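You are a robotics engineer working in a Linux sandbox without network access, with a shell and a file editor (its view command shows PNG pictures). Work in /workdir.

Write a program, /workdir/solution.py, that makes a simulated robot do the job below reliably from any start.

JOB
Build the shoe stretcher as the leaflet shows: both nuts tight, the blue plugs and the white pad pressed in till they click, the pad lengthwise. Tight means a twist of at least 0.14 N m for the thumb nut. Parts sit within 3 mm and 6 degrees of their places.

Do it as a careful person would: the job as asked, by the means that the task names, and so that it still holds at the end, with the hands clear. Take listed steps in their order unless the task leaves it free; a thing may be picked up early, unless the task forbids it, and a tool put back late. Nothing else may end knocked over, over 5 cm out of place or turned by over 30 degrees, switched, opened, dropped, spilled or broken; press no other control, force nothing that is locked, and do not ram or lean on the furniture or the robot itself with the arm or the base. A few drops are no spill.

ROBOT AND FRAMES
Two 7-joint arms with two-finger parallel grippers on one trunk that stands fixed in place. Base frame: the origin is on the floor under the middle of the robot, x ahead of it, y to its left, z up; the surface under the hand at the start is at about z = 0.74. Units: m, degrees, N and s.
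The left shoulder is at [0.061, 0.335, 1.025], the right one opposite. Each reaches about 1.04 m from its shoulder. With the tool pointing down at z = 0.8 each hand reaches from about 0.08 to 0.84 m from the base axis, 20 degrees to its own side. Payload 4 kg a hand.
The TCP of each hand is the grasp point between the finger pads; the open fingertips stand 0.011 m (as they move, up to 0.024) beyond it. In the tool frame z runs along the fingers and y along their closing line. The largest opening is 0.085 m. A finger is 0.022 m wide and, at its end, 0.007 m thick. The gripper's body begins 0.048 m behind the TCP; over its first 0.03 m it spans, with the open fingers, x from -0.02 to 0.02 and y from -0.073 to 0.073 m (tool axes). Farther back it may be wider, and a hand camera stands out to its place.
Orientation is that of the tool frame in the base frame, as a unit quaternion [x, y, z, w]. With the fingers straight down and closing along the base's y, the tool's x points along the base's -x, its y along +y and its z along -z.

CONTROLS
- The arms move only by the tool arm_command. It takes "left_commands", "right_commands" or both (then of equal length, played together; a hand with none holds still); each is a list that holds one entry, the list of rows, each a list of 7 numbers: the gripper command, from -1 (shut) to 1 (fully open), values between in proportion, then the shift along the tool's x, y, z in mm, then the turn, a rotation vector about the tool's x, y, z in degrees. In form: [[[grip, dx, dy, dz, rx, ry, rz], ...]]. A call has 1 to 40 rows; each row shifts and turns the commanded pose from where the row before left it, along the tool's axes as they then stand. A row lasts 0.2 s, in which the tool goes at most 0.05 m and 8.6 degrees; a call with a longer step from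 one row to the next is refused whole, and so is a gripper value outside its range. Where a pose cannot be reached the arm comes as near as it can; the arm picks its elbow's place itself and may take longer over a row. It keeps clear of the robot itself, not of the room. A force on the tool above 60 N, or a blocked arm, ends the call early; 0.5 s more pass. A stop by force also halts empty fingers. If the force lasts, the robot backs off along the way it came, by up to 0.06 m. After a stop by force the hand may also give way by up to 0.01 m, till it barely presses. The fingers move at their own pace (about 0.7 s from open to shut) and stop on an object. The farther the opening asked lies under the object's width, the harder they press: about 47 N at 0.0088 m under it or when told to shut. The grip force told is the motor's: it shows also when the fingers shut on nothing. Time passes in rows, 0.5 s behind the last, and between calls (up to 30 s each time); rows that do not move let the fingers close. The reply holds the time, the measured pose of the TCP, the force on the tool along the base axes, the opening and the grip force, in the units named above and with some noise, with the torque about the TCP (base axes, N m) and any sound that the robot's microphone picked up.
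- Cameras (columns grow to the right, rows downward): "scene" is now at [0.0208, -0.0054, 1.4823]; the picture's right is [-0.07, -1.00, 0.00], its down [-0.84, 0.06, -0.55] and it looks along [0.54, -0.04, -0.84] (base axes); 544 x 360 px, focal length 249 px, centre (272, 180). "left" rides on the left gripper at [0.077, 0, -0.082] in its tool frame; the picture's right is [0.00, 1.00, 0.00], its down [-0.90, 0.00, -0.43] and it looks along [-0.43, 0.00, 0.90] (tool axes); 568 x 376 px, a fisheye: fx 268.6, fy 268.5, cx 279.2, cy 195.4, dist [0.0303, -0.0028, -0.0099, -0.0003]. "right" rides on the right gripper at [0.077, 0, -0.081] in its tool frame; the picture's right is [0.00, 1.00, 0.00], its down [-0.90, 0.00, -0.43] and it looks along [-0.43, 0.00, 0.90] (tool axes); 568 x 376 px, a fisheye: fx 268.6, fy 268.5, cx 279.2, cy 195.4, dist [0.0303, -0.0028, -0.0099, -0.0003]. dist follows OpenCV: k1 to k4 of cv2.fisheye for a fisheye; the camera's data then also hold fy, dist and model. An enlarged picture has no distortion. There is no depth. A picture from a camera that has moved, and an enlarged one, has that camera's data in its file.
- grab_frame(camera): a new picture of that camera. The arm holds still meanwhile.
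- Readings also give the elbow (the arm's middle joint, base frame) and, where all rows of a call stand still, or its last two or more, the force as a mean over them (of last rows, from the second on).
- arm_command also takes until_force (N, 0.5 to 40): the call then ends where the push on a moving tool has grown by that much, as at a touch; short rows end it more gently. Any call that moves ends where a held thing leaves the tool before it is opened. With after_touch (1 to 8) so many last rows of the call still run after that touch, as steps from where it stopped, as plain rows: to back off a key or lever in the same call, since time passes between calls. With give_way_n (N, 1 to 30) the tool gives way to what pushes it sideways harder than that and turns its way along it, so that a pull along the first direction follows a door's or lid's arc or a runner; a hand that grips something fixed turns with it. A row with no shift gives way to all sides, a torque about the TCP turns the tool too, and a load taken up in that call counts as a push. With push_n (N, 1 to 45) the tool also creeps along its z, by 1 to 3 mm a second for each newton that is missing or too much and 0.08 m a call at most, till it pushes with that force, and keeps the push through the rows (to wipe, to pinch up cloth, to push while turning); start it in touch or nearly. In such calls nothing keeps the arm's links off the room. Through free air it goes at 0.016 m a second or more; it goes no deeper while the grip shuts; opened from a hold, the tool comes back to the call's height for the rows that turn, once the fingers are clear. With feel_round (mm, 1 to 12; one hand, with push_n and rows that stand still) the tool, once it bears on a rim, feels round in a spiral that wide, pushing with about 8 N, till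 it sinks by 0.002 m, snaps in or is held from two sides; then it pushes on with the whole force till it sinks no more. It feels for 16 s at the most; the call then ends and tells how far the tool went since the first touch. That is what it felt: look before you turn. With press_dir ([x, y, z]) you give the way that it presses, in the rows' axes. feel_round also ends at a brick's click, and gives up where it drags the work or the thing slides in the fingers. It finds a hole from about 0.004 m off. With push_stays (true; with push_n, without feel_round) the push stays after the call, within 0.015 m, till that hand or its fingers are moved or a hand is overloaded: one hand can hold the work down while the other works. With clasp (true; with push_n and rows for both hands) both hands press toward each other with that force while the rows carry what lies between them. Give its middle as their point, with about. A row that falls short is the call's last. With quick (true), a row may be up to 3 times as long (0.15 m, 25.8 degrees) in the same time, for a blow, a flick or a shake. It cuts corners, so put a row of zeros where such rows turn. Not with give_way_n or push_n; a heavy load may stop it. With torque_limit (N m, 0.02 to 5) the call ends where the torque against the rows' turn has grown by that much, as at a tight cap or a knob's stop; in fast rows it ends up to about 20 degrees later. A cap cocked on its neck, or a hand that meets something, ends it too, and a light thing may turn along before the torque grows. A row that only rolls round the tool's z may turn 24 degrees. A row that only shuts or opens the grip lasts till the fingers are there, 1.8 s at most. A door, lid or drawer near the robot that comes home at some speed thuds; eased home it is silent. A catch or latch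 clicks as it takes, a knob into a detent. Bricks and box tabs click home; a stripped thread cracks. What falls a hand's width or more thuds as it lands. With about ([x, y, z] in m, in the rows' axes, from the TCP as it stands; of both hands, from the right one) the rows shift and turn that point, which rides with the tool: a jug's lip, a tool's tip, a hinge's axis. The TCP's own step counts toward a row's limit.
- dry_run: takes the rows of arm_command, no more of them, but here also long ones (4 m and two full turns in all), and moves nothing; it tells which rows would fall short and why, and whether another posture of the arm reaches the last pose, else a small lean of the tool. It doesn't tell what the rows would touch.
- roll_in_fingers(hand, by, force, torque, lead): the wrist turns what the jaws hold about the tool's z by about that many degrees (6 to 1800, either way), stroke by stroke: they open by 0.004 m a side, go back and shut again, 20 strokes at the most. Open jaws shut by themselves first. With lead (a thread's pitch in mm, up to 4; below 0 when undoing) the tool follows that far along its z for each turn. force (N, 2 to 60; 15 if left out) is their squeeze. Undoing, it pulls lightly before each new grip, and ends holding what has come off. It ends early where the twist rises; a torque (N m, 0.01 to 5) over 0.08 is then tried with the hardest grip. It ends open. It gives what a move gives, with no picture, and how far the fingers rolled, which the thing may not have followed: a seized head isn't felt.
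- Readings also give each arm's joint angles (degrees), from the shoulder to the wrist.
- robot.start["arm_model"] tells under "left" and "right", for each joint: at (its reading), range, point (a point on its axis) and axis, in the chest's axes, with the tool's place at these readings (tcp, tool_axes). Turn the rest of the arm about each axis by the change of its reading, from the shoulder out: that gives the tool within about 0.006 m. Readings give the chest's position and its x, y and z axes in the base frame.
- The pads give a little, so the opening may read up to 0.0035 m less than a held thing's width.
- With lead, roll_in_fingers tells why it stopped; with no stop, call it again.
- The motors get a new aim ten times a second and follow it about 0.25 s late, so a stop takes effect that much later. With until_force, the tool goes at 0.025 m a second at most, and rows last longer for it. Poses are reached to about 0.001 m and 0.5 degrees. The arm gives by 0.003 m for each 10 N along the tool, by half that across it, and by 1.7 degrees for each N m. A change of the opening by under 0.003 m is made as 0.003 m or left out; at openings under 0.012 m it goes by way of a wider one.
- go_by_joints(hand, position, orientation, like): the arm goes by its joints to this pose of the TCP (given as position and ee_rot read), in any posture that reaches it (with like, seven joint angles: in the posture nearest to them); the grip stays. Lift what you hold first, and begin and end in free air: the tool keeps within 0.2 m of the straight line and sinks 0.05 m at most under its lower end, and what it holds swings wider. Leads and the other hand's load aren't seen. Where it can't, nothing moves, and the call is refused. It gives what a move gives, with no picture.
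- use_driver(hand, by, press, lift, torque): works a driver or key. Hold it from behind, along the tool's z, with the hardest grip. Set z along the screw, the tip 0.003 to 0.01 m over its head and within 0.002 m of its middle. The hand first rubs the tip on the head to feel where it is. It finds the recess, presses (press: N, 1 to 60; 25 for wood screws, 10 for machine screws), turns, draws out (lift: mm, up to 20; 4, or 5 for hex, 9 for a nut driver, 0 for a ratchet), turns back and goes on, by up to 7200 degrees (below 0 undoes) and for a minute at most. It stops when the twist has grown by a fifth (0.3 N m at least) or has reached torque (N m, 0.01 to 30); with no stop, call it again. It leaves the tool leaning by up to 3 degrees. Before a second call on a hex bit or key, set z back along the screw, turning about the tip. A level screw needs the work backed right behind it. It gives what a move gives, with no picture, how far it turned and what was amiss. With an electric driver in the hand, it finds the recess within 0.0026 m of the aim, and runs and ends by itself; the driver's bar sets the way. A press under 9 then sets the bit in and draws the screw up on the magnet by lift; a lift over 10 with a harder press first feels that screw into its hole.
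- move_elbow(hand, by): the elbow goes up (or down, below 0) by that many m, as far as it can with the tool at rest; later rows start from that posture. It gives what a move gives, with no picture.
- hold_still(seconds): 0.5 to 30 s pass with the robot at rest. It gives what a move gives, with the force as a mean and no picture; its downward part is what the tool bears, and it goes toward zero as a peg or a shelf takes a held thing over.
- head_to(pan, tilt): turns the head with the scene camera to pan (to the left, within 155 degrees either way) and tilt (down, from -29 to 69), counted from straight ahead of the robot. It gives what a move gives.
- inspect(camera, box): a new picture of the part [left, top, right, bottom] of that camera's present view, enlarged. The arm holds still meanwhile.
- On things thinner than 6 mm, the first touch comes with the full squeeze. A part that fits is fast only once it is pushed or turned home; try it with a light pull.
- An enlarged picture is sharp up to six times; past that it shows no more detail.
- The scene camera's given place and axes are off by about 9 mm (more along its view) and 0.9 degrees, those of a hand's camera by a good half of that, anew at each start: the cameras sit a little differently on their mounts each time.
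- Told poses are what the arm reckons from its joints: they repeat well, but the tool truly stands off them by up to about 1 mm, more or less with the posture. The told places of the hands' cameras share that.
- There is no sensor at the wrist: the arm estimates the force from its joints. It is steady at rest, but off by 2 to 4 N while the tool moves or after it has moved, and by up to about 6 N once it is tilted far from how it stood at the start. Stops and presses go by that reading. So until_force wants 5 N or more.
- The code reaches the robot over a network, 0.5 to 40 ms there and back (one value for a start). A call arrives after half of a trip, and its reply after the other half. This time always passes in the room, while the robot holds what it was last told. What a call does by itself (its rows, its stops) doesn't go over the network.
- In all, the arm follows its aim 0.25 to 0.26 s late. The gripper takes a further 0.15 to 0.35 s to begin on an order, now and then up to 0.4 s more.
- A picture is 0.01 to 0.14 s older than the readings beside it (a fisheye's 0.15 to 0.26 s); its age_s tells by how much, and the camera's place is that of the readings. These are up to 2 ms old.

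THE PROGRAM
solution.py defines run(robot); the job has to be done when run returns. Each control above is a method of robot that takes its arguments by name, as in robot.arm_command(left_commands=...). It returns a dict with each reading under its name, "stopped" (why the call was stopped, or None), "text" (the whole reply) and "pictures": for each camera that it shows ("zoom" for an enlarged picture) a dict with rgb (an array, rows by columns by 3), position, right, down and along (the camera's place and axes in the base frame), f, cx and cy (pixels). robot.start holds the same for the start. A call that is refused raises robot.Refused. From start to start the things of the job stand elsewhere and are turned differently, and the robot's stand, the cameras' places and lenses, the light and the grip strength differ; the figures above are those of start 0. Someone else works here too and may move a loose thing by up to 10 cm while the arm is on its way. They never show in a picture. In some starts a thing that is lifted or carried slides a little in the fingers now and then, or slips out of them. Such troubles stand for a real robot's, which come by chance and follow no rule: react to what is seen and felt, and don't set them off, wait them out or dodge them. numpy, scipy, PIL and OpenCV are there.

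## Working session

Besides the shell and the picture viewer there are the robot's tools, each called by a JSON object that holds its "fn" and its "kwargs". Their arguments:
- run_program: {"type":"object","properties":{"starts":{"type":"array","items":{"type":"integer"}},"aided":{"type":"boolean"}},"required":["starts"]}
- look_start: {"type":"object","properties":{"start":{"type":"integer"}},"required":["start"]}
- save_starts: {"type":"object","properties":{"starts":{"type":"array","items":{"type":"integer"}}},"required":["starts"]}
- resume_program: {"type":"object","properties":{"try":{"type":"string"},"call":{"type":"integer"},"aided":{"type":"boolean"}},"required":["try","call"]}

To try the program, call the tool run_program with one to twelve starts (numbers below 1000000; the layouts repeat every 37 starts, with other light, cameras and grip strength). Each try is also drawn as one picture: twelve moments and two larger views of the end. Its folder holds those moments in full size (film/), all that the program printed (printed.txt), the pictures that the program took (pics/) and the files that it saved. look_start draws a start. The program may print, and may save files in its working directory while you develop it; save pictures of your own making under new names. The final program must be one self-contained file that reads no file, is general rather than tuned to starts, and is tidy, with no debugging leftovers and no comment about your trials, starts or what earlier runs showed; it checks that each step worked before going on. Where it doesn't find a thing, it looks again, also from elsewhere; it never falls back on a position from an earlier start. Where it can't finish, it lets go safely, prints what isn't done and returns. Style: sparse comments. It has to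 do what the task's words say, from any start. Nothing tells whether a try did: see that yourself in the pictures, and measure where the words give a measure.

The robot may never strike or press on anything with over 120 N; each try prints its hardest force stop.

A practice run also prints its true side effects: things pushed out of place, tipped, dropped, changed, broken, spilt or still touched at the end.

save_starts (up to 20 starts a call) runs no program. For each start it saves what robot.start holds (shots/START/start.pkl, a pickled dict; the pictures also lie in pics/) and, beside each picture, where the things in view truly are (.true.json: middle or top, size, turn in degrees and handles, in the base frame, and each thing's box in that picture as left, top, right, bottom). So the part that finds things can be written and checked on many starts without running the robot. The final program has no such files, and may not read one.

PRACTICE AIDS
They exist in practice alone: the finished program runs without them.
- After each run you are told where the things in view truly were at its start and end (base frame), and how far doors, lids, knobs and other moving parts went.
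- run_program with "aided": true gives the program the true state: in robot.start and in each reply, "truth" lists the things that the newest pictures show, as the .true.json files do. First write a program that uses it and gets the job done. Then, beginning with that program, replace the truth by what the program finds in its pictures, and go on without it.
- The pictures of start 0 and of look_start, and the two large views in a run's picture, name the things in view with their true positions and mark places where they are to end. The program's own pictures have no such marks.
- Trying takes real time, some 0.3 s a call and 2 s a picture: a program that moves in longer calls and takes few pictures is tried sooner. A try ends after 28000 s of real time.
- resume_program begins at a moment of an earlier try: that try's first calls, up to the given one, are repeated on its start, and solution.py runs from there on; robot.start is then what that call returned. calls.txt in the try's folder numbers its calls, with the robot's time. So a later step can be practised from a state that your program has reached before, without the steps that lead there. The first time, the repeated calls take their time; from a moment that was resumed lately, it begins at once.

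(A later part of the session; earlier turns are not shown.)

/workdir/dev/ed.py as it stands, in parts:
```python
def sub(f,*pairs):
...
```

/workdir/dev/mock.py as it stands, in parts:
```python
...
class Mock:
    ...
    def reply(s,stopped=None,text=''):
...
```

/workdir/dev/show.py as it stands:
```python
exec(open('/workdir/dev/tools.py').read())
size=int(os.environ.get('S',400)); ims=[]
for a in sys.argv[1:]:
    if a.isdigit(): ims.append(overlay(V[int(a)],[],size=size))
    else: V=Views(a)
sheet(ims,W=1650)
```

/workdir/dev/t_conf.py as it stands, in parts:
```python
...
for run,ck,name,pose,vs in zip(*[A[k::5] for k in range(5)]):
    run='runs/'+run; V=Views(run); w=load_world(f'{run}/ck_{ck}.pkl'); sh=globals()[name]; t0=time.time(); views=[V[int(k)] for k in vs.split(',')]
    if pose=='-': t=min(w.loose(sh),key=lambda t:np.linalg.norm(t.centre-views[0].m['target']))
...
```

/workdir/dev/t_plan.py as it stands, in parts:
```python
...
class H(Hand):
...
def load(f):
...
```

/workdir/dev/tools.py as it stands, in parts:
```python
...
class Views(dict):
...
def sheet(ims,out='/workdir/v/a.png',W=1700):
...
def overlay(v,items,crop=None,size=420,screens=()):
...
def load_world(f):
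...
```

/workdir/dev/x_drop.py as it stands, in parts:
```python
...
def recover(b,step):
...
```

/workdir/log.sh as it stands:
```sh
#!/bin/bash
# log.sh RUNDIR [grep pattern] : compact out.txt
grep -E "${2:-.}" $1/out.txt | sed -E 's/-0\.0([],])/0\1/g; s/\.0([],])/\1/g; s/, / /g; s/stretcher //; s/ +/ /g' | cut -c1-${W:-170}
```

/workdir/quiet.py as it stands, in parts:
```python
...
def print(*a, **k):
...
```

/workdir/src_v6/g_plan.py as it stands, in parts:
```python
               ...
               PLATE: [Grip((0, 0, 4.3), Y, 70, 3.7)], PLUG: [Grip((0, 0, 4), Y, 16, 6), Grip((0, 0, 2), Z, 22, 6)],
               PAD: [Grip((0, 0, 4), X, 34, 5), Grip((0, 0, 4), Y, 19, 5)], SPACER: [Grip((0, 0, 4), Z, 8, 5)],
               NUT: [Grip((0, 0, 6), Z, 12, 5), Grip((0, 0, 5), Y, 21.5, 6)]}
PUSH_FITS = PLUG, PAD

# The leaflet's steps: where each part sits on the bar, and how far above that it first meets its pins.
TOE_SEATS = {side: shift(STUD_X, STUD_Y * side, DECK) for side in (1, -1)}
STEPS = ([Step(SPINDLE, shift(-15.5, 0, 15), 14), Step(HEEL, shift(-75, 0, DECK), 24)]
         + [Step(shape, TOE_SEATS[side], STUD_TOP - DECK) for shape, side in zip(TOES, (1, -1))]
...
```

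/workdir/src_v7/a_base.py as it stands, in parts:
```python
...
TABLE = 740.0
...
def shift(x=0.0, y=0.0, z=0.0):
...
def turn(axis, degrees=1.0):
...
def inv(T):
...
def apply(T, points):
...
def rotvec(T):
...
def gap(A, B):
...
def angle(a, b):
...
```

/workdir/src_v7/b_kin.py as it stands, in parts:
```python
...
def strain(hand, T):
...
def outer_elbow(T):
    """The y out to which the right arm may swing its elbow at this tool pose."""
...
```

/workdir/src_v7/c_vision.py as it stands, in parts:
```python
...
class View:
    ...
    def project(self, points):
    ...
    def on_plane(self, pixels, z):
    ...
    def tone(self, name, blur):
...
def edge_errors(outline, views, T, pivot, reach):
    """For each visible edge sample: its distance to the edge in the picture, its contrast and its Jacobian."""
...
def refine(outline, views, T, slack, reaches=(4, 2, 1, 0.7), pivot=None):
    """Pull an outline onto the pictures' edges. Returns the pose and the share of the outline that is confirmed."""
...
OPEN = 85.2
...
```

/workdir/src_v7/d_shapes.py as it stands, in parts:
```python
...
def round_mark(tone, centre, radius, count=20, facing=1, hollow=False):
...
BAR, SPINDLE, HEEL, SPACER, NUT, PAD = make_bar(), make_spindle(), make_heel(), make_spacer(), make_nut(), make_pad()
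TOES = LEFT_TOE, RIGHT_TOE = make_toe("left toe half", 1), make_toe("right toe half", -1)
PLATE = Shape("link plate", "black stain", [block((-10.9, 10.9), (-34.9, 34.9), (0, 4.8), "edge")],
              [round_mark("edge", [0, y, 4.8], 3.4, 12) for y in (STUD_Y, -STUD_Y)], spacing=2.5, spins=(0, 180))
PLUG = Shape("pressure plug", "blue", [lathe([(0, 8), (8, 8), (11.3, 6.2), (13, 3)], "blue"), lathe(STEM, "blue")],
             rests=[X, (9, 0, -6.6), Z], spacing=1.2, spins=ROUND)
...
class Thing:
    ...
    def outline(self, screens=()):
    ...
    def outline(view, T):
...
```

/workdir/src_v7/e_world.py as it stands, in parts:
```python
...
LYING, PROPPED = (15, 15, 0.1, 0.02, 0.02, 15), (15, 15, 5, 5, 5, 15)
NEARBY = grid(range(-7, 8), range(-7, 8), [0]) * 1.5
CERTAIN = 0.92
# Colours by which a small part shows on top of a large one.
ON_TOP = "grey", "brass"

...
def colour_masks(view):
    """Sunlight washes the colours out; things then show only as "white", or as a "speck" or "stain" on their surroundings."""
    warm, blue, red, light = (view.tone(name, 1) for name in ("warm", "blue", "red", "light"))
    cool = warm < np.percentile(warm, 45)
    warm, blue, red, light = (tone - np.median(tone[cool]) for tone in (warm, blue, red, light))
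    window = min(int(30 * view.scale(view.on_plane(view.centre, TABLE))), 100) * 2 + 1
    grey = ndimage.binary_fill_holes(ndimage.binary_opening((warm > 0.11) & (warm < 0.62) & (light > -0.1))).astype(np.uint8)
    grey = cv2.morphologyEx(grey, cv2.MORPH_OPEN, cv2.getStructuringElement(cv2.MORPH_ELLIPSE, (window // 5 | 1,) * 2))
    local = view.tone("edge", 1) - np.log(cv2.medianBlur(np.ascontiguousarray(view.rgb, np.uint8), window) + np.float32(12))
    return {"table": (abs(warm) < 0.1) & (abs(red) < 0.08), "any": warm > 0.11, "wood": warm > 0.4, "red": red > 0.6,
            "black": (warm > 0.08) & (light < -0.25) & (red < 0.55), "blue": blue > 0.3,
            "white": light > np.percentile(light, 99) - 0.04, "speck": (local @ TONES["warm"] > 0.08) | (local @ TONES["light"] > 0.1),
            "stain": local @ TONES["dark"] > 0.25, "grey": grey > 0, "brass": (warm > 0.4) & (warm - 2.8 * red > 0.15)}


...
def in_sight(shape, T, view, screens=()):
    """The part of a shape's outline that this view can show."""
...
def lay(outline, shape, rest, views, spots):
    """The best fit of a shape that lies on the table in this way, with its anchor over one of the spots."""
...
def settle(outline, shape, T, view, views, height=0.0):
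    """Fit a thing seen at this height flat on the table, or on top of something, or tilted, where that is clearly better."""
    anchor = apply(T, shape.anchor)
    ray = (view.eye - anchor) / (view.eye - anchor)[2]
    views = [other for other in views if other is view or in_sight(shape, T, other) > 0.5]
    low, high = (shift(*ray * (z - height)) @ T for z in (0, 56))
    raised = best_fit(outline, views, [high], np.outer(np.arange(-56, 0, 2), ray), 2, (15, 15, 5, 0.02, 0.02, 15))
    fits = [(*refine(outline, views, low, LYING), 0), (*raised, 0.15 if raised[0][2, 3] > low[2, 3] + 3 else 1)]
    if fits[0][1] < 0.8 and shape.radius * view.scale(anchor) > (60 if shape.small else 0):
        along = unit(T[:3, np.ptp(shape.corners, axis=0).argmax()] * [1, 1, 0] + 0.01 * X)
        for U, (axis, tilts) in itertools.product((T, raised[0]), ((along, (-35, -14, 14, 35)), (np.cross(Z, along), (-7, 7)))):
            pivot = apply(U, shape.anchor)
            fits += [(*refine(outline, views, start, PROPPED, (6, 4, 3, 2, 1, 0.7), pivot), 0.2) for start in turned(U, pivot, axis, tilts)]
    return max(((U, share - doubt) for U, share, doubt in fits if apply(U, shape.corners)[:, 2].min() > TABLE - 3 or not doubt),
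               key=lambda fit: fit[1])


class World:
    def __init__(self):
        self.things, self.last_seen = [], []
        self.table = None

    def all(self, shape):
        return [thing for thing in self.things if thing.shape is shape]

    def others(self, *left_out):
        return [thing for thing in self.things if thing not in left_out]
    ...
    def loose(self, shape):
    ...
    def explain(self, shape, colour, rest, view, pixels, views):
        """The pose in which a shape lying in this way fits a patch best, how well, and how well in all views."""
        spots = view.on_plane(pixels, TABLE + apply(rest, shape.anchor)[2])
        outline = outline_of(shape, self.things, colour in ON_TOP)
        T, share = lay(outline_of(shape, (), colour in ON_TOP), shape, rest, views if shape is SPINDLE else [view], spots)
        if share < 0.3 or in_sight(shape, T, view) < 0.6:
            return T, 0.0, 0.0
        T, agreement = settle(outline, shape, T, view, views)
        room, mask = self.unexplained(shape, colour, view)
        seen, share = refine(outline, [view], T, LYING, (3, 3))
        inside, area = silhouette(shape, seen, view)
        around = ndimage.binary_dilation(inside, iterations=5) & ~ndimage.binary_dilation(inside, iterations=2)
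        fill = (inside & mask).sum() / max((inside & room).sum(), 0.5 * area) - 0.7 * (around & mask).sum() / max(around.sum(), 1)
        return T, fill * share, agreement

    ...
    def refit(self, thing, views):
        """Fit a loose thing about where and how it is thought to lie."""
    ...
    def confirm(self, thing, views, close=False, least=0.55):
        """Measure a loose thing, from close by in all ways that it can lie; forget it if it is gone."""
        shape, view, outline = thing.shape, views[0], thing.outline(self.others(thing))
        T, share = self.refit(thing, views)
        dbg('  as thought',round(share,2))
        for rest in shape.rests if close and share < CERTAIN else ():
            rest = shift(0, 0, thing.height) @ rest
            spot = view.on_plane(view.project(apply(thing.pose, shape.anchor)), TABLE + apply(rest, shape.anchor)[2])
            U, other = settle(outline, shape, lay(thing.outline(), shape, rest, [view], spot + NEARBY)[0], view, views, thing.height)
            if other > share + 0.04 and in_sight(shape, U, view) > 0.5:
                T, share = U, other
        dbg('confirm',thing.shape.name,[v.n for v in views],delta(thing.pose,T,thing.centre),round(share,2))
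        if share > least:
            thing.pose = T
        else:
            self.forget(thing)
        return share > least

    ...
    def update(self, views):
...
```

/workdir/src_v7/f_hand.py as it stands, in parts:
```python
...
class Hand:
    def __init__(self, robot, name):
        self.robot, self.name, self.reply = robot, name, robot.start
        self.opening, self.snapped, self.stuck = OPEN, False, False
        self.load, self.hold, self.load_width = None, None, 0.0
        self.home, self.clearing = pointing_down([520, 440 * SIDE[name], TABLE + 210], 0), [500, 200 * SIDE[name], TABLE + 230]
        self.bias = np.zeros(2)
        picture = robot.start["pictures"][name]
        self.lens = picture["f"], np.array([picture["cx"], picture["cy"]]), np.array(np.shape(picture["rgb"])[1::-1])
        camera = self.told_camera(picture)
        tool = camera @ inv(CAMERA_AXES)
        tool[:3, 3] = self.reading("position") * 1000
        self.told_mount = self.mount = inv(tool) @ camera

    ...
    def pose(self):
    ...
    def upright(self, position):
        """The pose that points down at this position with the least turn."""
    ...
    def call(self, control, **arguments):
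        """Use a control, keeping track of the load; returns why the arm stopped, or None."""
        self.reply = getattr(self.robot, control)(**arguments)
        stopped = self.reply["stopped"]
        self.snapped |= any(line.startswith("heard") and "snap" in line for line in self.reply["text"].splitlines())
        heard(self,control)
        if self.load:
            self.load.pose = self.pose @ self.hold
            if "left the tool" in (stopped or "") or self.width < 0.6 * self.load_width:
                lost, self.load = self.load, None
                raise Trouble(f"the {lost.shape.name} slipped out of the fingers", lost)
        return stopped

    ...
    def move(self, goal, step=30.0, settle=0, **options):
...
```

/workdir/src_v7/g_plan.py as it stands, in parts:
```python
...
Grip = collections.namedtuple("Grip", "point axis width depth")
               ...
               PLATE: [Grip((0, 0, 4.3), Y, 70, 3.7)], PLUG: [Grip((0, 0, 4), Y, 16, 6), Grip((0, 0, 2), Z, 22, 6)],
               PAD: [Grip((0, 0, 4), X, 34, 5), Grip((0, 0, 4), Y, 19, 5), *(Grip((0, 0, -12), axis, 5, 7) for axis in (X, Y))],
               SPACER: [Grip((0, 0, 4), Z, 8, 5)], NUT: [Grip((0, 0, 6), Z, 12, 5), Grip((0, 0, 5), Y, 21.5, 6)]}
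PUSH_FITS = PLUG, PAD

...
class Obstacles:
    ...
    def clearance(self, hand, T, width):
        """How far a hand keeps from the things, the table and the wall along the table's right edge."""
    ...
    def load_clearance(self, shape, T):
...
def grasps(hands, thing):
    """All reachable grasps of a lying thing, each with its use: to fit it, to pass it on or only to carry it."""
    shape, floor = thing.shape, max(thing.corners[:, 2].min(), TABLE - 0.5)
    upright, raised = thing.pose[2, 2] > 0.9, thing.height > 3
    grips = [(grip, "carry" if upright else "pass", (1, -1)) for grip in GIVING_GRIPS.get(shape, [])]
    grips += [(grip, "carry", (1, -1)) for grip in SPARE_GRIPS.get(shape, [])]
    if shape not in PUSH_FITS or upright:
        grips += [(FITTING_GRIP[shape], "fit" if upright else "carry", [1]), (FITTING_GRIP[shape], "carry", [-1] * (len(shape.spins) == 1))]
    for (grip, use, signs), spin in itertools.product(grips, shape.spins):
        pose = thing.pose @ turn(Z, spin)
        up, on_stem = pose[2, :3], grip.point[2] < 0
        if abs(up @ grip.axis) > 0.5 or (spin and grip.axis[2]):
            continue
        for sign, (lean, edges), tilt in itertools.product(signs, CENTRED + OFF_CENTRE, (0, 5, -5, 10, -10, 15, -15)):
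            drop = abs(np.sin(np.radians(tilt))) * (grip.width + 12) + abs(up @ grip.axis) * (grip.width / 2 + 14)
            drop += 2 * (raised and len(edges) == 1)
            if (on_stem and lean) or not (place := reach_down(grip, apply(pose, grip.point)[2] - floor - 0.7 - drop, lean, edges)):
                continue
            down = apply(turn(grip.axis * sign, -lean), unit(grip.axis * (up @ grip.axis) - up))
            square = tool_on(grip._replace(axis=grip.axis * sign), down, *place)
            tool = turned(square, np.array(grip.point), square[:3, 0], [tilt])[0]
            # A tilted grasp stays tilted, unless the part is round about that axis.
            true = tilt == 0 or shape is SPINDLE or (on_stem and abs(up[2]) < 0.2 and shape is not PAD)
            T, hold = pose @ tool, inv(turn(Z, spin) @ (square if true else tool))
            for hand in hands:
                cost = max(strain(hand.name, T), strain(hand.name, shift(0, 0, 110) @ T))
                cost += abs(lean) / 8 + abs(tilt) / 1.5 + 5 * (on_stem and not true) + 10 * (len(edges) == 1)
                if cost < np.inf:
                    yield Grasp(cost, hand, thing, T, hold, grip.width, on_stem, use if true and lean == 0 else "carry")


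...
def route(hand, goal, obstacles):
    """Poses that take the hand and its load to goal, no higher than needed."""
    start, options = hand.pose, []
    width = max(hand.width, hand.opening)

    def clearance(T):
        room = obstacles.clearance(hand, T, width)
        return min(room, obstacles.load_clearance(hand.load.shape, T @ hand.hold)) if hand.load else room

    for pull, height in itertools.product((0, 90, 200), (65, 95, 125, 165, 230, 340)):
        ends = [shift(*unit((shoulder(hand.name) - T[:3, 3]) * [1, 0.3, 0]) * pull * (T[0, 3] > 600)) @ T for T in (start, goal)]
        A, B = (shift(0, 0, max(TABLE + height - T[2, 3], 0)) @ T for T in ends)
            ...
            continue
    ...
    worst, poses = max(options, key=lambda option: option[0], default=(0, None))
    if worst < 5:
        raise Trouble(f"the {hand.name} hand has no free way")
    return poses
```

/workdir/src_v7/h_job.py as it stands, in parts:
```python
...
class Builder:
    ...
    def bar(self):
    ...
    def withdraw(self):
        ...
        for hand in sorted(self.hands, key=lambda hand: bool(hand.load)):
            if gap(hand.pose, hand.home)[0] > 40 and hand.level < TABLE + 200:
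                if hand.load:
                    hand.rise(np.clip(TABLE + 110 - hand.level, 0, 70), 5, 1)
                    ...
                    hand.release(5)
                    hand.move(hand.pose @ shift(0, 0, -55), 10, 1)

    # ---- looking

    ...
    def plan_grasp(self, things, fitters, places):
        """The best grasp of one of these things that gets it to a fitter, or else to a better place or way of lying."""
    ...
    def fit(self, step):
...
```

```bash
cd /workdir
W=150 ./log.sh runs/056_start14 'confirm|TROUBLE|pick|searched|DROP' | grep -A9 -m1 "DROP"; W=150 ./log.sh runs/056_start1 | grep -B7 -m1 "no free way"; W=150 ./log.sh runs/056_start30 | grep -B5 -m1 "no free way"
cat > /tmp/t2.py <<'E'
exec(open('/workdir/dev/tools.py').read())
ims=[]
for s,t,n in ((14,204,39),(8,255,55),(9,216,45),(1,249,58)):
    d=f'runs/056_start{s}'; V=Views(d); W=load_world(d+f'/ck_t{t}.pkl'); p=W.all(PLATE)[0]; B=W.all(BAR)[0].pose
    print(s,apply(inv(B),p.centre).round(),rotvec(inv(B)@p.pose).round())
    ims.append(overlay(V[n],[(PLATE,p.pose)],size=400))
sheet(ims,W=1650)
E
python3 /tmp/t2.py
```

```text
## DROP link plate call 173 view 38 [([105 -25 40] 0 -2)]
confirm spacer ring [39 40] [1.2 1.3 -0.1 0 0 0] 1.0
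confirm pressure plug [39 40] [1.6 1.2 -0.1 0 0 -0.4] 1.0
confirm instep pad [45] [-0.2 0 0.1 0 0 0.2] 1.0
confirm thumb nut [42 43 46 47] [-0.2 -0.7 0 0 0 0] 0.97
confirm thumb nut [41 42 43 44] [0.2 0.1 -0.1 0 0 0] 1.0
confirm spacer ring [43 46 47] [-1.4 -1.2 0.1 0 0 0] 1.0
confirm spacer ring [42 43 44] [0.1 0 0 0 0 0] 1.0
confirm pressure plug [46 47 48] [-1.6 -1.1 0.2 0 0 0] 0.99
confirm pressure plug [45 48] [-0.2 0.2 0.1 0 0 -0.9] 1.0
 grasp 16.0 16 44.0
both 16.0 4.7 [ 0.8 0.5 -2.5] [0.3 -0.5 -0.2 0 -0.2 0]
 travel left [-0.2 -0.1 -1.3 0 0.2 0.1] [ 6. 29. 30. 90. -16. 65. 28.] [-26. 28. -19. 89. 10. 64. 5.]
 travel right [-0.3 0.2 -0.2 -0.1 0 0] [ -3. 61. -16. 92. -64. 45. 139.] [ -0. 60. -12. 92. -68. 48. 141.]
hold pressure plug 208 kept [-0.3 0 -0.5 0 0 0.2] 1.0 slid [-1.4 0 1 0 6.2 -0.2] 1.0
== checkpoint 12 call 709 2228s
searched; missing []
!! TROUBLE 1 the right hand has no free way 711
both 16.5 5.0 [-1.5 3. 1.7] [-0.4 0.1 0.1 -0.1 -0.1 0]
 travel left [0.1 0.6 -0.1 -0.2 0.1 0.1] [ 1. 28. 22. 90. -11. 65. 24.] [-26. 28. -19. 89. 10. 64. 5.]
 travel right [0 0 -1 0.1 0.2 0] [ -1. 59. 10. 92. -71. 68. 149.] [-14. 60. -12. 92. -57. 55. 142.]
hold pressure plug 178 kept [-0.6 0.3 0 0 0 0.6] 0.71 slid [-1.2 0.3 1 0.1 -19.4 0.2] 0.94
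== checkpoint 12 call 700 2148s
!! TROUBLE 1 the right hand has no free way 702
14 [173. -12.   2.] [-0. -0. 82.]
8 [102. -41.   2.] [ 0.  0. 85.]
9 [123. -41.   2.] [ -0.   0. -85.]
1 [ 95. -40.   2.] [ 0.  0. 84.]
```

View /workdir/v/a.png

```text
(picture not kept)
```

```bash
cd /workdir; cat > /tmp/t3.py <<'E'
exec(open('/workdir/dev/t_plan.py').read())
for s,t,n,p in ((14,204,39,(105,-25)),(8,255,55,(90,22)),(9,216,45,(84,-21)),(1,249,58,(97,-15)),(24,327,77,(100,29))):
    d=f'runs/056_start{s}'; V=Views(d); W=load_world(d+f'/ck_t{t}.pkl'); B=W.all(BAR)[0].pose
    for v in (V[n],V[n+1]):
        tones=[v.tone(k,1) for k in ('warm','red','light')]; cool=tones[0]<np.percentile(tones[0],45); tones=[x-np.median(x[cool]) for x in tones]
        f=lambda P:np.array([x[tuple(v.project(apply(B,P)).round().astype(int)[::-1])] for x in tones]).round(2)
        print(s,v.n,'plate',f([*p,43]),'top',f([150,25,38]),'gap',f([150,5,36]),f([150,-5,36]))
for s,t in ((1,711),(1,719),(30,702),(30,714)):
    b=load(f'runs/056_start{s}/ck_t{t}.pkl'); h=b.hands[1]; ob=Obstacles(b.world)
    print(s,h.pose[:3,3],h.pose[:3,2],h.q,'strain',strain('right',h.pose),'clear',ob.clearance(h,h.pose,h.width),outer_elbow(h.pose),b.world.table.min_bound,h.load)
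E
python3 /tmp/t3.py
```

```text
14 39 plate [ 0.33  0.21 -0.56] top [0.88 0.39 0.3 ] gap [ 0.6   0.31 -0.65] [ 1.58  0.52 -0.47]
14 40 plate [ 0.33  0.18 -0.15] top [0.82 0.37 0.31] gap [ 1.53  0.58 -0.87] [ 1.12  0.58 -1.52]
8 55 plate [ 0.37  0.21 -0.13] top [0.65 0.26 0.42] gap [ 1.23  0.54 -0.98] [ 1.3   0.33 -0.12]
8 56 plate [ 0.36  0.21 -0.57] top [0.82 0.36 0.28] gap [ 1.85  0.67 -1.1 ] [ 0.73  0.36 -0.63]
9 45 plate [ 0.34  0.2  -0.23] top [0.61 0.25 0.4 ] gap [ 1.13  0.56 -0.98] [0.94 0.35 0.06]
9 46 plate [ 0.36  0.21 -0.61] top [0.73 0.32 0.34] gap [ 1.83  0.56 -1.  ] [ 0.49  0.28 -0.58]
1 58 plate [ 0.33  0.19 -0.2 ] top [0.62 0.26 0.37] gap [ 1.06  0.5  -1.11] [ 1.73  0.47 -0.65]
1 59 plate [ 0.33  0.19 -0.66] top [0.74 0.33 0.3 ] gap [ 1.77  0.5  -0.85] [ 0.68  0.36 -0.64]
24 77 plate [ 0.35  0.2  -0.57] top [0.84 0.38 0.28] gap [ 1.23  0.37 -0.03] [ 0.87  0.4  -0.61]
24 78 plate [ 0.34  0.2  -0.32] top [0.77 0.34 0.37] gap [ 0.76  0.48 -1.97] [ 1.05  0.46 -0.6 ]
1 [ 570.5 -108.3  828.4] [ 0.    0.81 -0.59] [-11.1  54.7 -12.9  92.9 -57.3  54.3 136.9] strain 0.0 clear -11.984038313691599 -590.3192774702327 [ 269.98 -598.34] None
1 [ 571.4 -286.9  958.3] [-0.    0.81 -0.59] [-26.1  45.1  -7.3  80.5 -44.6  81.8 128.2] strain 0.0 clear -75.4912041168393 -653.8264432733804 [ 269.98 -598.34] None
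30 [ 571.5 -248.2  798.2] [ 0.    0.95 -0.31] [-19.2  70.3   6.3  80.1 -66.2  89.  155. ] strain 0.020529778400127208 clear -39.79984093338783 -667.7835416148656 [ 220.35 -647.98] None
30 [ 564.5 -336.7  847.3] [-0.07  0.97 -0.25] [-27.9  71.2   5.   67.3 -57.7 102.4 147. ] strain 0.08432181313034029 clear -52.647441643061484 -680.6311423245393 [ 220.35 -647.98] None
```

```bash
cd /workdir && cat > /tmp/e.py <<'E'
exec(open('/workdir/dev/ed.py').read())
sub('e_world.py','ON_TOP = "grey", "brass"','ON_TOP = "grey", "brass", "slate"',
'''    grey = ndimage.binary_fill_holes(ndimage.binary_opening((warm > 0.11) & (warm < 0.62) & (light > -0.1))).astype(np.uint8)
    grey = cv2.morphologyEx(grey, cv2.MORPH_OPEN, cv2.getStructuringElement(cv2.MORPH_ELLIPSE, (window // 5 | 1,) * 2))
''','''    disc = cv2.getStructuringElement(cv2.MORPH_ELLIPSE, (window // 5 | 1,) * 2)
    grey, slate = (cv2.morphologyEx(np.uint8(ndimage.binary_fill_holes(ndimage.binary_opening(mask))), cv2.MORPH_OPEN, disc) > 0
                   for mask in ((warm > 0.11) & (warm < 0.62) & (light > -0.1), (warm > 0.11) & (warm < 0.55) & (light < 0)))
''','''"grey": grey > 0, "brass": (warm > 0.4) & (warm - 2.8 * red > 0.15)}''','''"grey": grey, "slate": slate, "brass": (warm > 0.4) & (warm - 2.8 * red > 0.15)}''',
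'''    return max(((U, share - doubt) for U, share, doubt in fits if apply(U, shape.corners)[:, 2].min() > TABLE - 3 or not doubt),
               key=lambda fit: fit[1])
''','''
    def shown(U):
        return max(sum(len(edges) for _, edges in outline(other, U)) for other in views)

    least = max(0.6 * shown(high), 1)
    return max(((U, share * min(shown(U) / least, 1) - doubt) for U, share, doubt in fits
                if apply(U, shape.corners)[:, 2].min() > TABLE - 3 or not doubt), key=lambda fit: fit[1])
''',
'''        spots = view.on_plane(pixels, TABLE + apply(rest, shape.anchor)[2])
''','''        height = 30.0 * (colour in ON_TOP)
        rest = shift(0, 0, height) @ rest
        spots = view.on_plane(pixels, TABLE + apply(rest, shape.anchor)[2])
''','T, agreement = settle(outline, shape, T, view, views)','T, agreement = settle(outline, shape, T, view, views, height)',
'''        return T, fill * share, agreement''','''        return T, fill * share * min(in_sight(shape, seen, view, self.things) / 0.5, 1), agreement''')
sub('d_shapes.py','"black stain"','"black stain slate"')
sub('g_plan.py','''    def clearance(T):
        room = obstacles.clearance(hand, T, width)
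        return min(room, obstacles.load_clearance(hand.load.shape, T @ hand.hold)) if hand.load else room
''','''    cramped = -obstacles.clearance(hand, start, width)

    def clearance(T):
        room = obstacles.clearance(hand, T, width) + max(cramped - gap(T, start)[0] / 4, 0)
        return min(room, obstacles.load_clearance(hand.load.shape, T @ hand.hold)) if hand.load else room
''','''hand.opening)

    cramped''','''hand.opening)
    cramped''','''    if worst < 5:
''','''    if worst < 5:
        hand.stuck = True
''')
sub('h_job.py','''            if gap(hand.pose, hand.home)[0] > 40 and hand.level < TABLE + 200:
''','''            if gap(hand.pose, hand.home)[0] > 40 and hand.level < TABLE + 200 and not hand.withdrawn:
''','''                    hand.move(hand.pose @ shift(0, 0, -55), 10, 1)
''','''                    hand.move(hand.pose @ shift(0, 0, -55), 10, 1)
                hand.withdrawn = True
''')
sub('f_hand.py','self.opening, self.snapped, self.stuck = OPEN, False, False','self.opening, self.snapped, self.stuck, self.withdrawn = OPEN, False, False, False',
'''        stopped = self.reply["stopped"]
''','''        stopped, self.withdrawn = self.reply["stopped"], False
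''')
E
python3 /tmp/e.py; grep -n "snapped\|stuck" dev/rec.py; cat > /tmp/t4.py <<'E'
exec(open('/workdir/dev/t_plan.py').read())
import time
for s,t in ((1,711),(30,702)):
    b=load(f'runs/056_start{s}/ck_t{t}.pkl'); h=b.hands[1]; h.stuck=False; ob=Obstacles(b.world)
    for g in (h.home,h.upright([500,-200,TABLE+230])):
        try: r=route(h,g,ob); print(s,len(r),min(outer_elbow(T) for T in r))
        except Trouble as e: print(s,e)
for s,t,n in ((14,173,39),(8,224,55),(9,185,45),(1,238,58),(24,296,77),(4,191,45),(1,194,45),(20,188,42),(24,231,56),(30,261,64),(8,179,42),(4,246,61),(20,240,56)):
    d=f'runs/056_start{s}'; V=Views(d); W=load_world(d+f'/ck_td{t}.pkl'); t0=time.time(); W.update([V[n],V[n+1]]); B=W.all(BAR)[0].pose
    print(s,t,[(apply(inv(B),p.centre).round(),rotvec(inv(B)@p.pose).round()) for p in W.all(PLATE)],round(time.time()-t0),flush=True)
E
python3 /tmp/t4.py
```

```text
64:Hand.snapped=Hand.stuck=False; Hand.load_width=4; Hand.bias=np.zeros(2)
1 the right hand has no free way
1 11 -590.3192774702327
30 the right hand has no free way
30 13 -668.3759001243077Traceback (most recent call last):
  File "/tmp/t4.py", line 9, in <module>
    d=f'runs/056_start{s}'; V=Views(d); W=load_world(d+f'/ck_td{t}.pkl'); t0=time.time(); W.update([V[n],V[n+1]]); B=W.all(BAR)[0].pose
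                                          ~~~~~~~~~~^^^^^^^^^^^^^^^^^^^^
  File "<string>", line 53, in load_world
FileNotFoundError: [Errno 2] No such file or directory: 'runs/056_start14/ck_td173.pkl'
```

```bash
cd /workdir && sed -i 's/^Hand.snapped=Hand.stuck=False/Hand.snapped=Hand.stuck=Hand.withdrawn=False/' dev/rec.py; cat > dev/t_drop.py <<'E'
"""offline: is each dropped part of run 056 found where it truly lies (first look only)"""
exec(open('/workdir/dev/tools.py').read())
import time,re
for d in sorted(glob.glob('runs/056_start*')):
    V=Views(d)
    for l in open(d+'/out.txt'):
        m=re.match(r'## DROP (.*) call (\d+) view (\d+) (.*)',l)
        if not m or sys.argv[1] not in m[1]: continue
        n=int(m[3]); W=load_world(d+f'/ck_td{int(m[2])+1}.pkl'); old=list(W.things); t0=time.time(); W.update([V[n+1],V[n+2]]); B=W.all(BAR)[0].pose
        print(d[-2:],m[2],[(*p,round(t)) for p,t,_ in eval(m[4]) if -200<p[0]<300],[(p.shape.name[-5:],*apply(inv(B),p.centre).round().astype(int).tolist(),round(angle(p.pose[:3,2],Z))) for p in W.others(*old)],f'{time.time()-t0:.0f}s',flush=True)
E
(python3 dev/t_drop.py plate > /tmp/a.txt 2>&1 & python3 dev/t_drop.py pad > /tmp/b.txt 2>&1; wait); cat /tmp/a.txt /tmp/b.txt | tr -d ",'"
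```

```text
t1 194 [(23 35 5 5)] [(plate 21 38 2 0)] 16s
t1 238 [(97 -15 40 0)] [(plate 99 -16 42 0)] 15s
14 173 [(105 -25 40 0)] [(plate 106 -25 40 0)] 15s
20 188 [(23 -16 15 21)] [(plate 25 -15 2 0)] 12s
20 240 [] [(plate 3 35 2 0)] 12s
24 231 [(27 22 13 19)] [(plate 25 21 2 0)] 12s
24 296 [(100 29 39 180)] [(plate 98 28 40 0)] 12s
30 261 [(-28 -30 13 163)] [(plate -32 -30 3 0)] 12s
30 310 [(-7 -85 2 0)] [(plate -6 -83 2 0)] 15s
t4 191 [(88 27 40 0)] [(plate 87 27 41 0)] 16s
t4 246 [(15 45 5 176)] [(plate 15 44 2 0)] 16s
t8 179 [(36 -27 13 18)] [(plate 36 -25 2 0)] 17s
t8 224 [(90 22 40 180)] [(plate 91 25 41 0)] 17s
t9 185 [(84 -21 40 0)] [(plate 85 -22 42 0)] 16s
14 741 [(169 5 39 5)] [(p pad 167 7 44 30)] 22s
20 827 [(129 -1 36 27)] [(p pad 129 1 35 180)] 18s
24 869 [(119 1 41 66)] [(p pad 117 3 40 180)] 15s
t4 825 [] [(p pad 78 -13 48 180)] 15s
t4 892 [] [(p pad 224 -40 10 180)] 15s
t8 787 [] [(p pad 88 -169 11 180)] 16s
t8 843 [(157 2 38 109)] [(p pad 159 4 34 180)] 24s
t9 690 [] [(p pad 131 -156 8 90)] 23s
t9 759 [(74 -75 11 180)] [(p pad 72 -77 11 180)] 24s
```

```bash
cd /workdir && for s in 14 20 24; do W=140 ./log.sh runs/056_start$s 'confirm inst|TROUBLE|pick|DROP|grasp ' | grep -A10 "DROP instep" | sed 's/instep pad//; s/!! TROUBLE//' | tail -n +2; done; W=140 ./log.sh runs/056_start8 'confirm inst|TROUBLE|pick|DROP|grasp ' | grep -A6 "DROP instep pad call 843"| sed 's/instep pad//; s/!! TROUBLE//'
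```

```text
confirm  [217 218] [-0.8 -0.6 -5.4 1.5 -7 -0.2] 1.0
confirm  [219 220] [0.8 -0.3 2.2 -2.9 1.8 -0.2] 0.99
pick left  [ 401.28 -141.89 783.95] lean 6.0 pass 14 [0.3 -0.2 2.2 -0.2 0.1 -0.1] None
 grasp 0.0 5 28.9
 1 the fingers missed the  763
confirm  [223 224] [0.2 -0.6 -1.3 0.8 -19.3 0.8] 1.0
confirm  [225 226] [0.3 -0.1 0 0 0 2.4] 1.0
pick left  [ 398.79 -142.71 780.53] lean 15.0 pass 5 [-0.9 -1.9 3.9 -0.5 -0.1 0] None
 2 the fingers met something over the  783
confirm  [229 230] [0 0.4 0.5 -10.2 -8.3 6.1] 0.94
confirm  [236 237] [0.8 -0.2 3.1 -1.2 -10.2 2.6] 0.96
confirm  [238 239] [0.4 1.9 0.1 -0.4 -5.2 -0.2] 1.0
pick left  [377.98 5.13 780.4 ] lean 5.0 pass 9 [-1.4 -0.2 3.9 0 -0.1 -0.1] stopped in row 11 (left hand): the force on the tool c
 1 the fingers met something over the  864
confirm  [250 251] [1 0 1.8 -0.6 -9.2 2.5] 0.94
confirm  [252 253] [-0.4 1.7 1 -0.2 -1.6 -1.1] 0.9
pick left  [377.72 4.9 780.24] lean 2.0 pass 14 [0.6 0.3 0.1 0.1 0 0.1] None
 grasp 0.0 5 35.3
 2 the fingers missed the  903
confirm  [264 265] [0.6 0.2 -2.3 -1.3 -14.4 -4.8] 1.0
confirm  [257 258] [0.1 0.6 0 0 0 0.2] 0.93
confirm  [259 260] [-0.6 0 4.8 5.4 -7.4 -5.7] 0.9
pick left  [481.56 43.32 786.8 ] lean 9.0 pass 14 [2.8 0.6 3.5 0 -0.6 0.4] None
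 1 the fingers met something over the  888
confirm  [263 264] [0.9 0.1 2.9 5.2 0.7 0.3] 0.93
confirm  [265 266] [-0.5 0.5 -1.5 2.7 -1.9 6.2] 0.92
pick left  [484.49 39.92 779.23] lean 8.0 pass 5 [-0.1 -2.6 5.9 -0.2 -0.4 -0.1] stopped in row 12 (left hand): the force on the to
 2 the fingers met something over the  904
confirm  [269 270] [0.4 0.2 0.9 -3.2 -5.9 1.6] 0.97
confirm  [271 272] [-1.1 1.5 0 0 0 -0.2] 0.78
## DROP  call 843 view 243 [([157 2 38] 109 180)]
confirm  [254 255] [-11.7 19.5 0 0 0 3.6] 0.88
 1 no grasp reaches the  874
confirm  [266 267] [-0.2 2.4 0 0 0 -7.4] 0.79
 2 no grasp reaches the  902
confirm  [278 279] [-5.2 6 2.1 -69.1 68.6 66.9] 0.68
 3 no grasp reaches the  930
```

```bash
cd /workdir && S=320 python3 dev/show.py runs/056_start14 217 219 220 runs/056_start20 236 238 runs/056_start24 257 259 260 runs/056_start8 254 255
```

```text
(no output)
```

View /workdir/v/a.png

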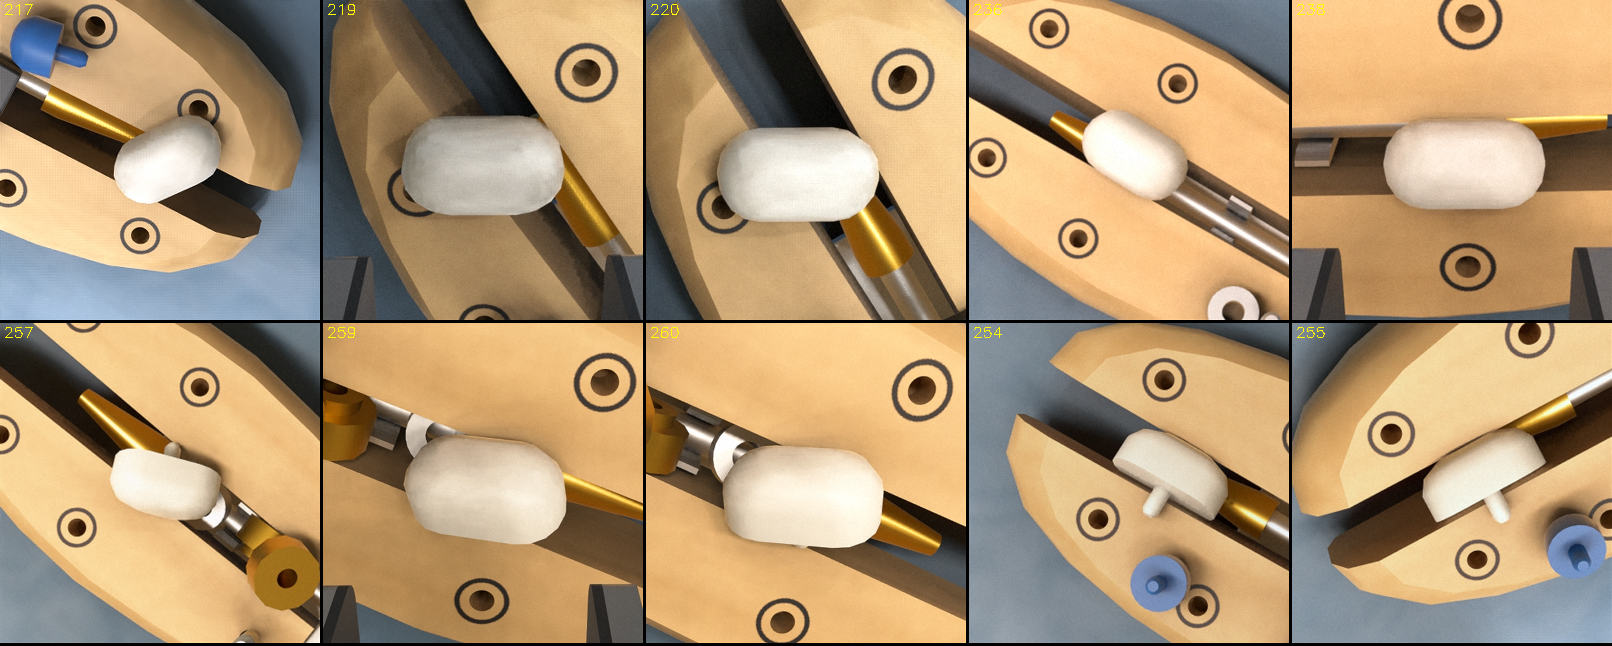

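```bash
cd /workdir; for s in 14 20 8 24; do W=100 ./log.sh runs/056_start$s 'confirm press.*\[[0-9]+ [0-9]+\] |pick.*plug|DROP pres' | grep -B2 -E "pick.* 7[89][0-9]\.[0-9]+ ?\]" | head -3; done; cat > /tmp/t5.py <<'E'
exec(open('/workdir/dev/tools.py').read())
def ev(T,v):
    e=round_mark("edge",[0,0,-7],2,20)[1]
    c=edge_errors(lambda *_:[("edge",e)],[v],T,T[:3,3],2.5)[1]
    return np.percentile(c,[50,80]).round(2)
for d,ck,sh,c,pairs,lab in (('054_start28','12',PAD,None,((3,4),(5,6),(17,18),(23,24)),'stem'),('056_start14','t763',PAD,None,((217,218),(219,220)),'dome'),('056_start20','t864',PAD,None,((236,237),(238,239)),'dome'),('056_start24','t888',PAD,None,((257,258),(259,260)),'dome')):
    d='runs/'+d; V=Views(d); W=load_world(d+f'/ck_{ck}.pkl'); th=max(W.loose(sh),key=lambda t:t.height)
    for p in pairs:
        vs=[V[n] for n in p]; T,s=W.refit(th,vs); print(lab,p,round(s,2),round(angle(T[:3,2],Z)),[ev(T,v) for v in vs])
E
python3 /tmp/t5.py
```

```text
pick right pressure plug [ 560.77 -208.85 748. ] lean 0.0 pass 14 [-0.1 0 0.5 -0.2 0.2 0.3] None
## DROP pressure plug call 595 view 182 [([428 44 7] 90 -97) ([133 19 48] 0 -177)]
pick left pressure plug [ 415.75 -104.84 792.48] lean 1.0 pass 14 [0.5 -0.3 2.4 -0.1 0.1 0] None
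pick right pressure plug [ 747.3 -382.8 748.01] lean 0.0 pass 14 [0.3 0.1 0.3 0.1 -0.1 0] None
## DROP pressure plug call 581 view 148 [([-346 -60 7] 90 84) ([112 19 48] 0 151)]
pick left pressure plug [357.75 -13.14 792.77] lean 1.0 pass 14 [0.4 -1.1 2.5 -0.2 -0.3 -0.2] None
pick left pressure plug [468.08 607.88 748.01] lean 0.0 pass 14 [0.7 -0.4 -0.5 0.1 -0.1 0] None
## DROP pressure plug call 778 view 234 [([119 35 47] 0 -14) ([-11 92 9] 153 -116)]
pick left pressure plug [449.71 47.17 792.51] lean 0.0 pass 14 [0.2 -0.4 1.5 0 -0.2 0.2] None
stem (3, 4) 0.98 159 [array([0.18, 0.24]), array([0.2 , 0.26])]
stem (5, 6) 1.0 162 [array([0.14, 0.22]), array([0.08, 0.14])]
stem (17, 18) 1.0 173 [array([0.24, 0.34]), array([0.2 , 0.34])]
stem (23, 24) 1.0 174 [array([0.11, 0.16]), array([0.1 , 0.14])]
dome (217, 218) 0.97 175 [array([-0.01, -0.  ]), array([-0.,  0.])]
dome (219, 220) 0.99 175 [array([0.01, 0.01]), array([0.  , 0.01])]
dome (236, 237) 0.99 165 [array([-0.01, -0.  ]), array([-0.01,  0.  ])]
dome (238, 239) 1.0 155 [array([0.  , 0.01]), array([-0.,  0.])]
dome (257, 258) 0.88 174 [array([-0.,  0.]), array([-0.,  0.])]
dome (259, 260) 0.9 171 [array([0.  , 0.01]), array([-0.01, -0.  ])]
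```

```bash
cd /workdir && cat > /tmp/e.py <<'E'
exec(open('/workdir/dev/ed.py').read())
sub('e_world.py','''class World:
''','''def right_way_up(outline, shape, views, T, share):
    """A plug or the pad has the same outline from both ends; on top of something it may show its dome and not its stem."""
    if shape in (PLUG, PAD) and T[2, 2] < -0.7 and T[2, 3] > TABLE + 20:
        stem = [round_mark("edge", [0, 0, -7], 2)[:2]]
        if (edge_errors(lambda *_: stem, views, T, T[:3, 3], 2.5)[1] > 0.04).sum() < 8 * len(views):
            return refine(outline, views, T @ shift(0, 0, 8) @ turn(X, 180), PROPPED, (3, 2, 1, 0.7))
    return T, share


class World:
''','''        T, share = self.refit(thing, views)
''','''        T, share = right_way_up(outline, shape, views, *self.refit(thing, views))
''','if close and share < CERTAIN else ():','if close and (share < CERTAIN or thing.height > 15) else ():',
'''            U, other = settle(outline, shape, lay(thing.outline(), shape, rest, [view], spot + NEARBY)[0], view, views, thing.height)
''','''            U = lay(thing.outline(), shape, rest, [view], spot + NEARBY)[0]
            U, other = right_way_up(outline, shape, views, *settle(outline, shape, U, view, views, thing.height))
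''')
sub('g_plan.py','''               PAD: [Grip((0, 0, 4), X, 34, 5), Grip((0, 0, 4), Y, 19, 5), *(Grip((0, 0, -12), axis, 5, 7) for axis in (X, Y))],
               SPACER: [Grip((0, 0, 4), Z, 8, 5)], NUT: [Grip((0, 0, 6), Z, 12, 5), Grip((0, 0, 5), Y, 21.5, 6)]}
''','''               PAD: [Grip((0, 0, 4), X, 34, 5), Grip((0, 0, 4), Y, 19, 5)], SPACER: [Grip((0, 0, 4), Z, 8, 5)],
               NUT: [Grip((0, 0, 6), Z, 12, 5), Grip((0, 0, 5), Y, 21.5, 6)]}

# These lift a part out of the gap between the toe halves.
SHALLOW_GRIPS = {PLUG: [Grip((0, 0, -12), Y, 5, 7), Grip((0, 0, 6), Y, 16, 0.5)],
                 PAD: [*(Grip((0, 0, -12), axis, 5, 7) for axis in (X, Y)), *(Grip((0, y, 7), X, 33, 0.5) for y in (3.5, -3.5))]}
''','''    for (grip, use, signs), spin in itertools.product(grips, shape.spins):
''','''    usual = len(grips)
    grips += [(grip, "carry", (1, -1)) for grip in SHALLOW_GRIPS.get(shape, []) if raised]
    for (rank, (grip, use, signs)), spin in itertools.product(enumerate(grips), shape.spins):
''','5 * (on_stem and not true) + 10 * (len(edges) == 1)','5 * (on_stem and not true) + 10 * (len(edges) == 1) + 10 * (rank >= usual)')
E
python3 /tmp/e.py; cat > /tmp/t6.py <<'E'
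exec(open('/workdir/dev/t_plan.py').read())
import time
C=((14,'t763',PAD,((217,218),(219,220))),(20,'t864',PAD,((236,237),(238,239))),(24,'t888',PAD,((257,258),(259,260))),(8,'td844',PAD,((244,245),(254,255))),(14,'t616',PLUG,((185,186),(187,188))))
for s,ck,sh,pairs in C[int(sys.argv[1])::2]:
    d=f'runs/056_start{s}'; V=Views(d); b=load(d+f'/ck_{ck}.pkl'); W=b.world; B=b.bar.pose
    if 'td' in ck: W.update([V[n] for n in pairs[0]]); pairs=pairs[1:]
    th=max(W.loose(sh),key=lambda t:t.height)
    for p in pairs:
        t0=time.time(); W.confirm(th,[V[n] for n in p],close=True); print(s,p,apply(inv(B),th.centre).round(),round(angle(th.pose[:3,2],Z)),f'{time.time()-t0:.0f}s',end=' ')
        try: g=b.plan_grasp([th],b.hands,functools.partial(resting_places,W,takers=b.hands)); print(g.use,g.width,round(g.cost),round(angle(g.pose[:3,2],-Z)))
        except Trouble as e: print(e)
E
(python3 /tmp/t6.py 0 > /tmp/a.txt 2>&1 & python3 /tmp/t6.py 1 > /tmp/b.txt 2>&1; wait); cat /tmp/a.txt /tmp/b.txt;  W=130 ./log.sh runs/056_start4 'confirm spac|TROUBLE|pick|DROP' | grep -A9 "call 315"; W=130 ./log.sh runs/056_start9 'confirm left|TROUBLE|pick|thought' | grep -B2 -A3 "lies otherwise"
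```

```text
14 (217, 218) [168.   6.  37.] 4 2s carry 33 22 3
14 (219, 220) [168.   7.  40.] 4 3s carry 33 22 3
24 (257, 258) [117.   3.  40.] 6 3s fit 19 0 2
24 (259, 260) [118.   4.  40.] 6 3s fit 19 0 2
14 (185, 186) [133.  20.  52.] 178 2s pass 5 0 1
14 (187, 188) [132.  22.  52.] 178 2s pass 5 0 1
20 (236, 237) [127.   0.  36.] 21 3s carry 33 24 20
20 (238, 239) [129.   0.  36.] 21 3s carry 33 24 20
8 (254, 255) [158.   4.  37.] 108 2s carry 33 35 24
## DROP spacer ring call 315 view 75 []
confirm spacer ring [76 77] [2.6 -2.7 0.1 0 0 -0.6] 0.6
confirm spacer ring [78 79] [-16.5 -5.6 -4 115 12 -112.5] 0.52
confirm spacer ring [80 81] [2.2 9.7 -0.1 0 0 -5.1] 0.4
!! TROUBLE 1 the spacer ring is not where it was 330
confirm spacer ring [84 85] [0.8 0.2 -0.1 0 0 -4.1] 0.58
confirm spacer ring [86 87] [-2.3 -7.1 0 0 0 15.2] 0.38
!! TROUBLE 2 the spacer ring is not where it was 344
confirm spacer ring [90 91] [0.9 -0.2 0 0 0 -2.9] 0.72
confirm spacer ring [92 93] [0.5 -7.3 0 0 0 20.7] 0.32
 as thought 0.09
confirm left toe half [26] [9.6 -44.7 1.7 124.2 -9.5 -124.4] 0.57
!! TROUBLE 1 the left toe half lies otherwise than thought 93
 as thought 0.51
confirm left toe half [27 28] [-1 -24.3 0.6 -175.8 5.2 0] 0.71
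!! TROUBLE 2 the left toe half lies otherwise than thought 99
 as thought 0.55
confirm left toe half [29 30] [2.4 -4.4 -2.5 2.7 90 0.1] 1.0
!! TROUBLE 3 the left toe half lies otherwise than thought 105
 as thought 1.0
confirm left toe half [31] [0.2 -0.1 0 0 0 -0.1] 1.0
pick right left toe half [ 729.57 -336.06 757.03] lean 0.0 fit 14 [-0.6 0.7 -0.2 0.1 0.2 0.1] None
```

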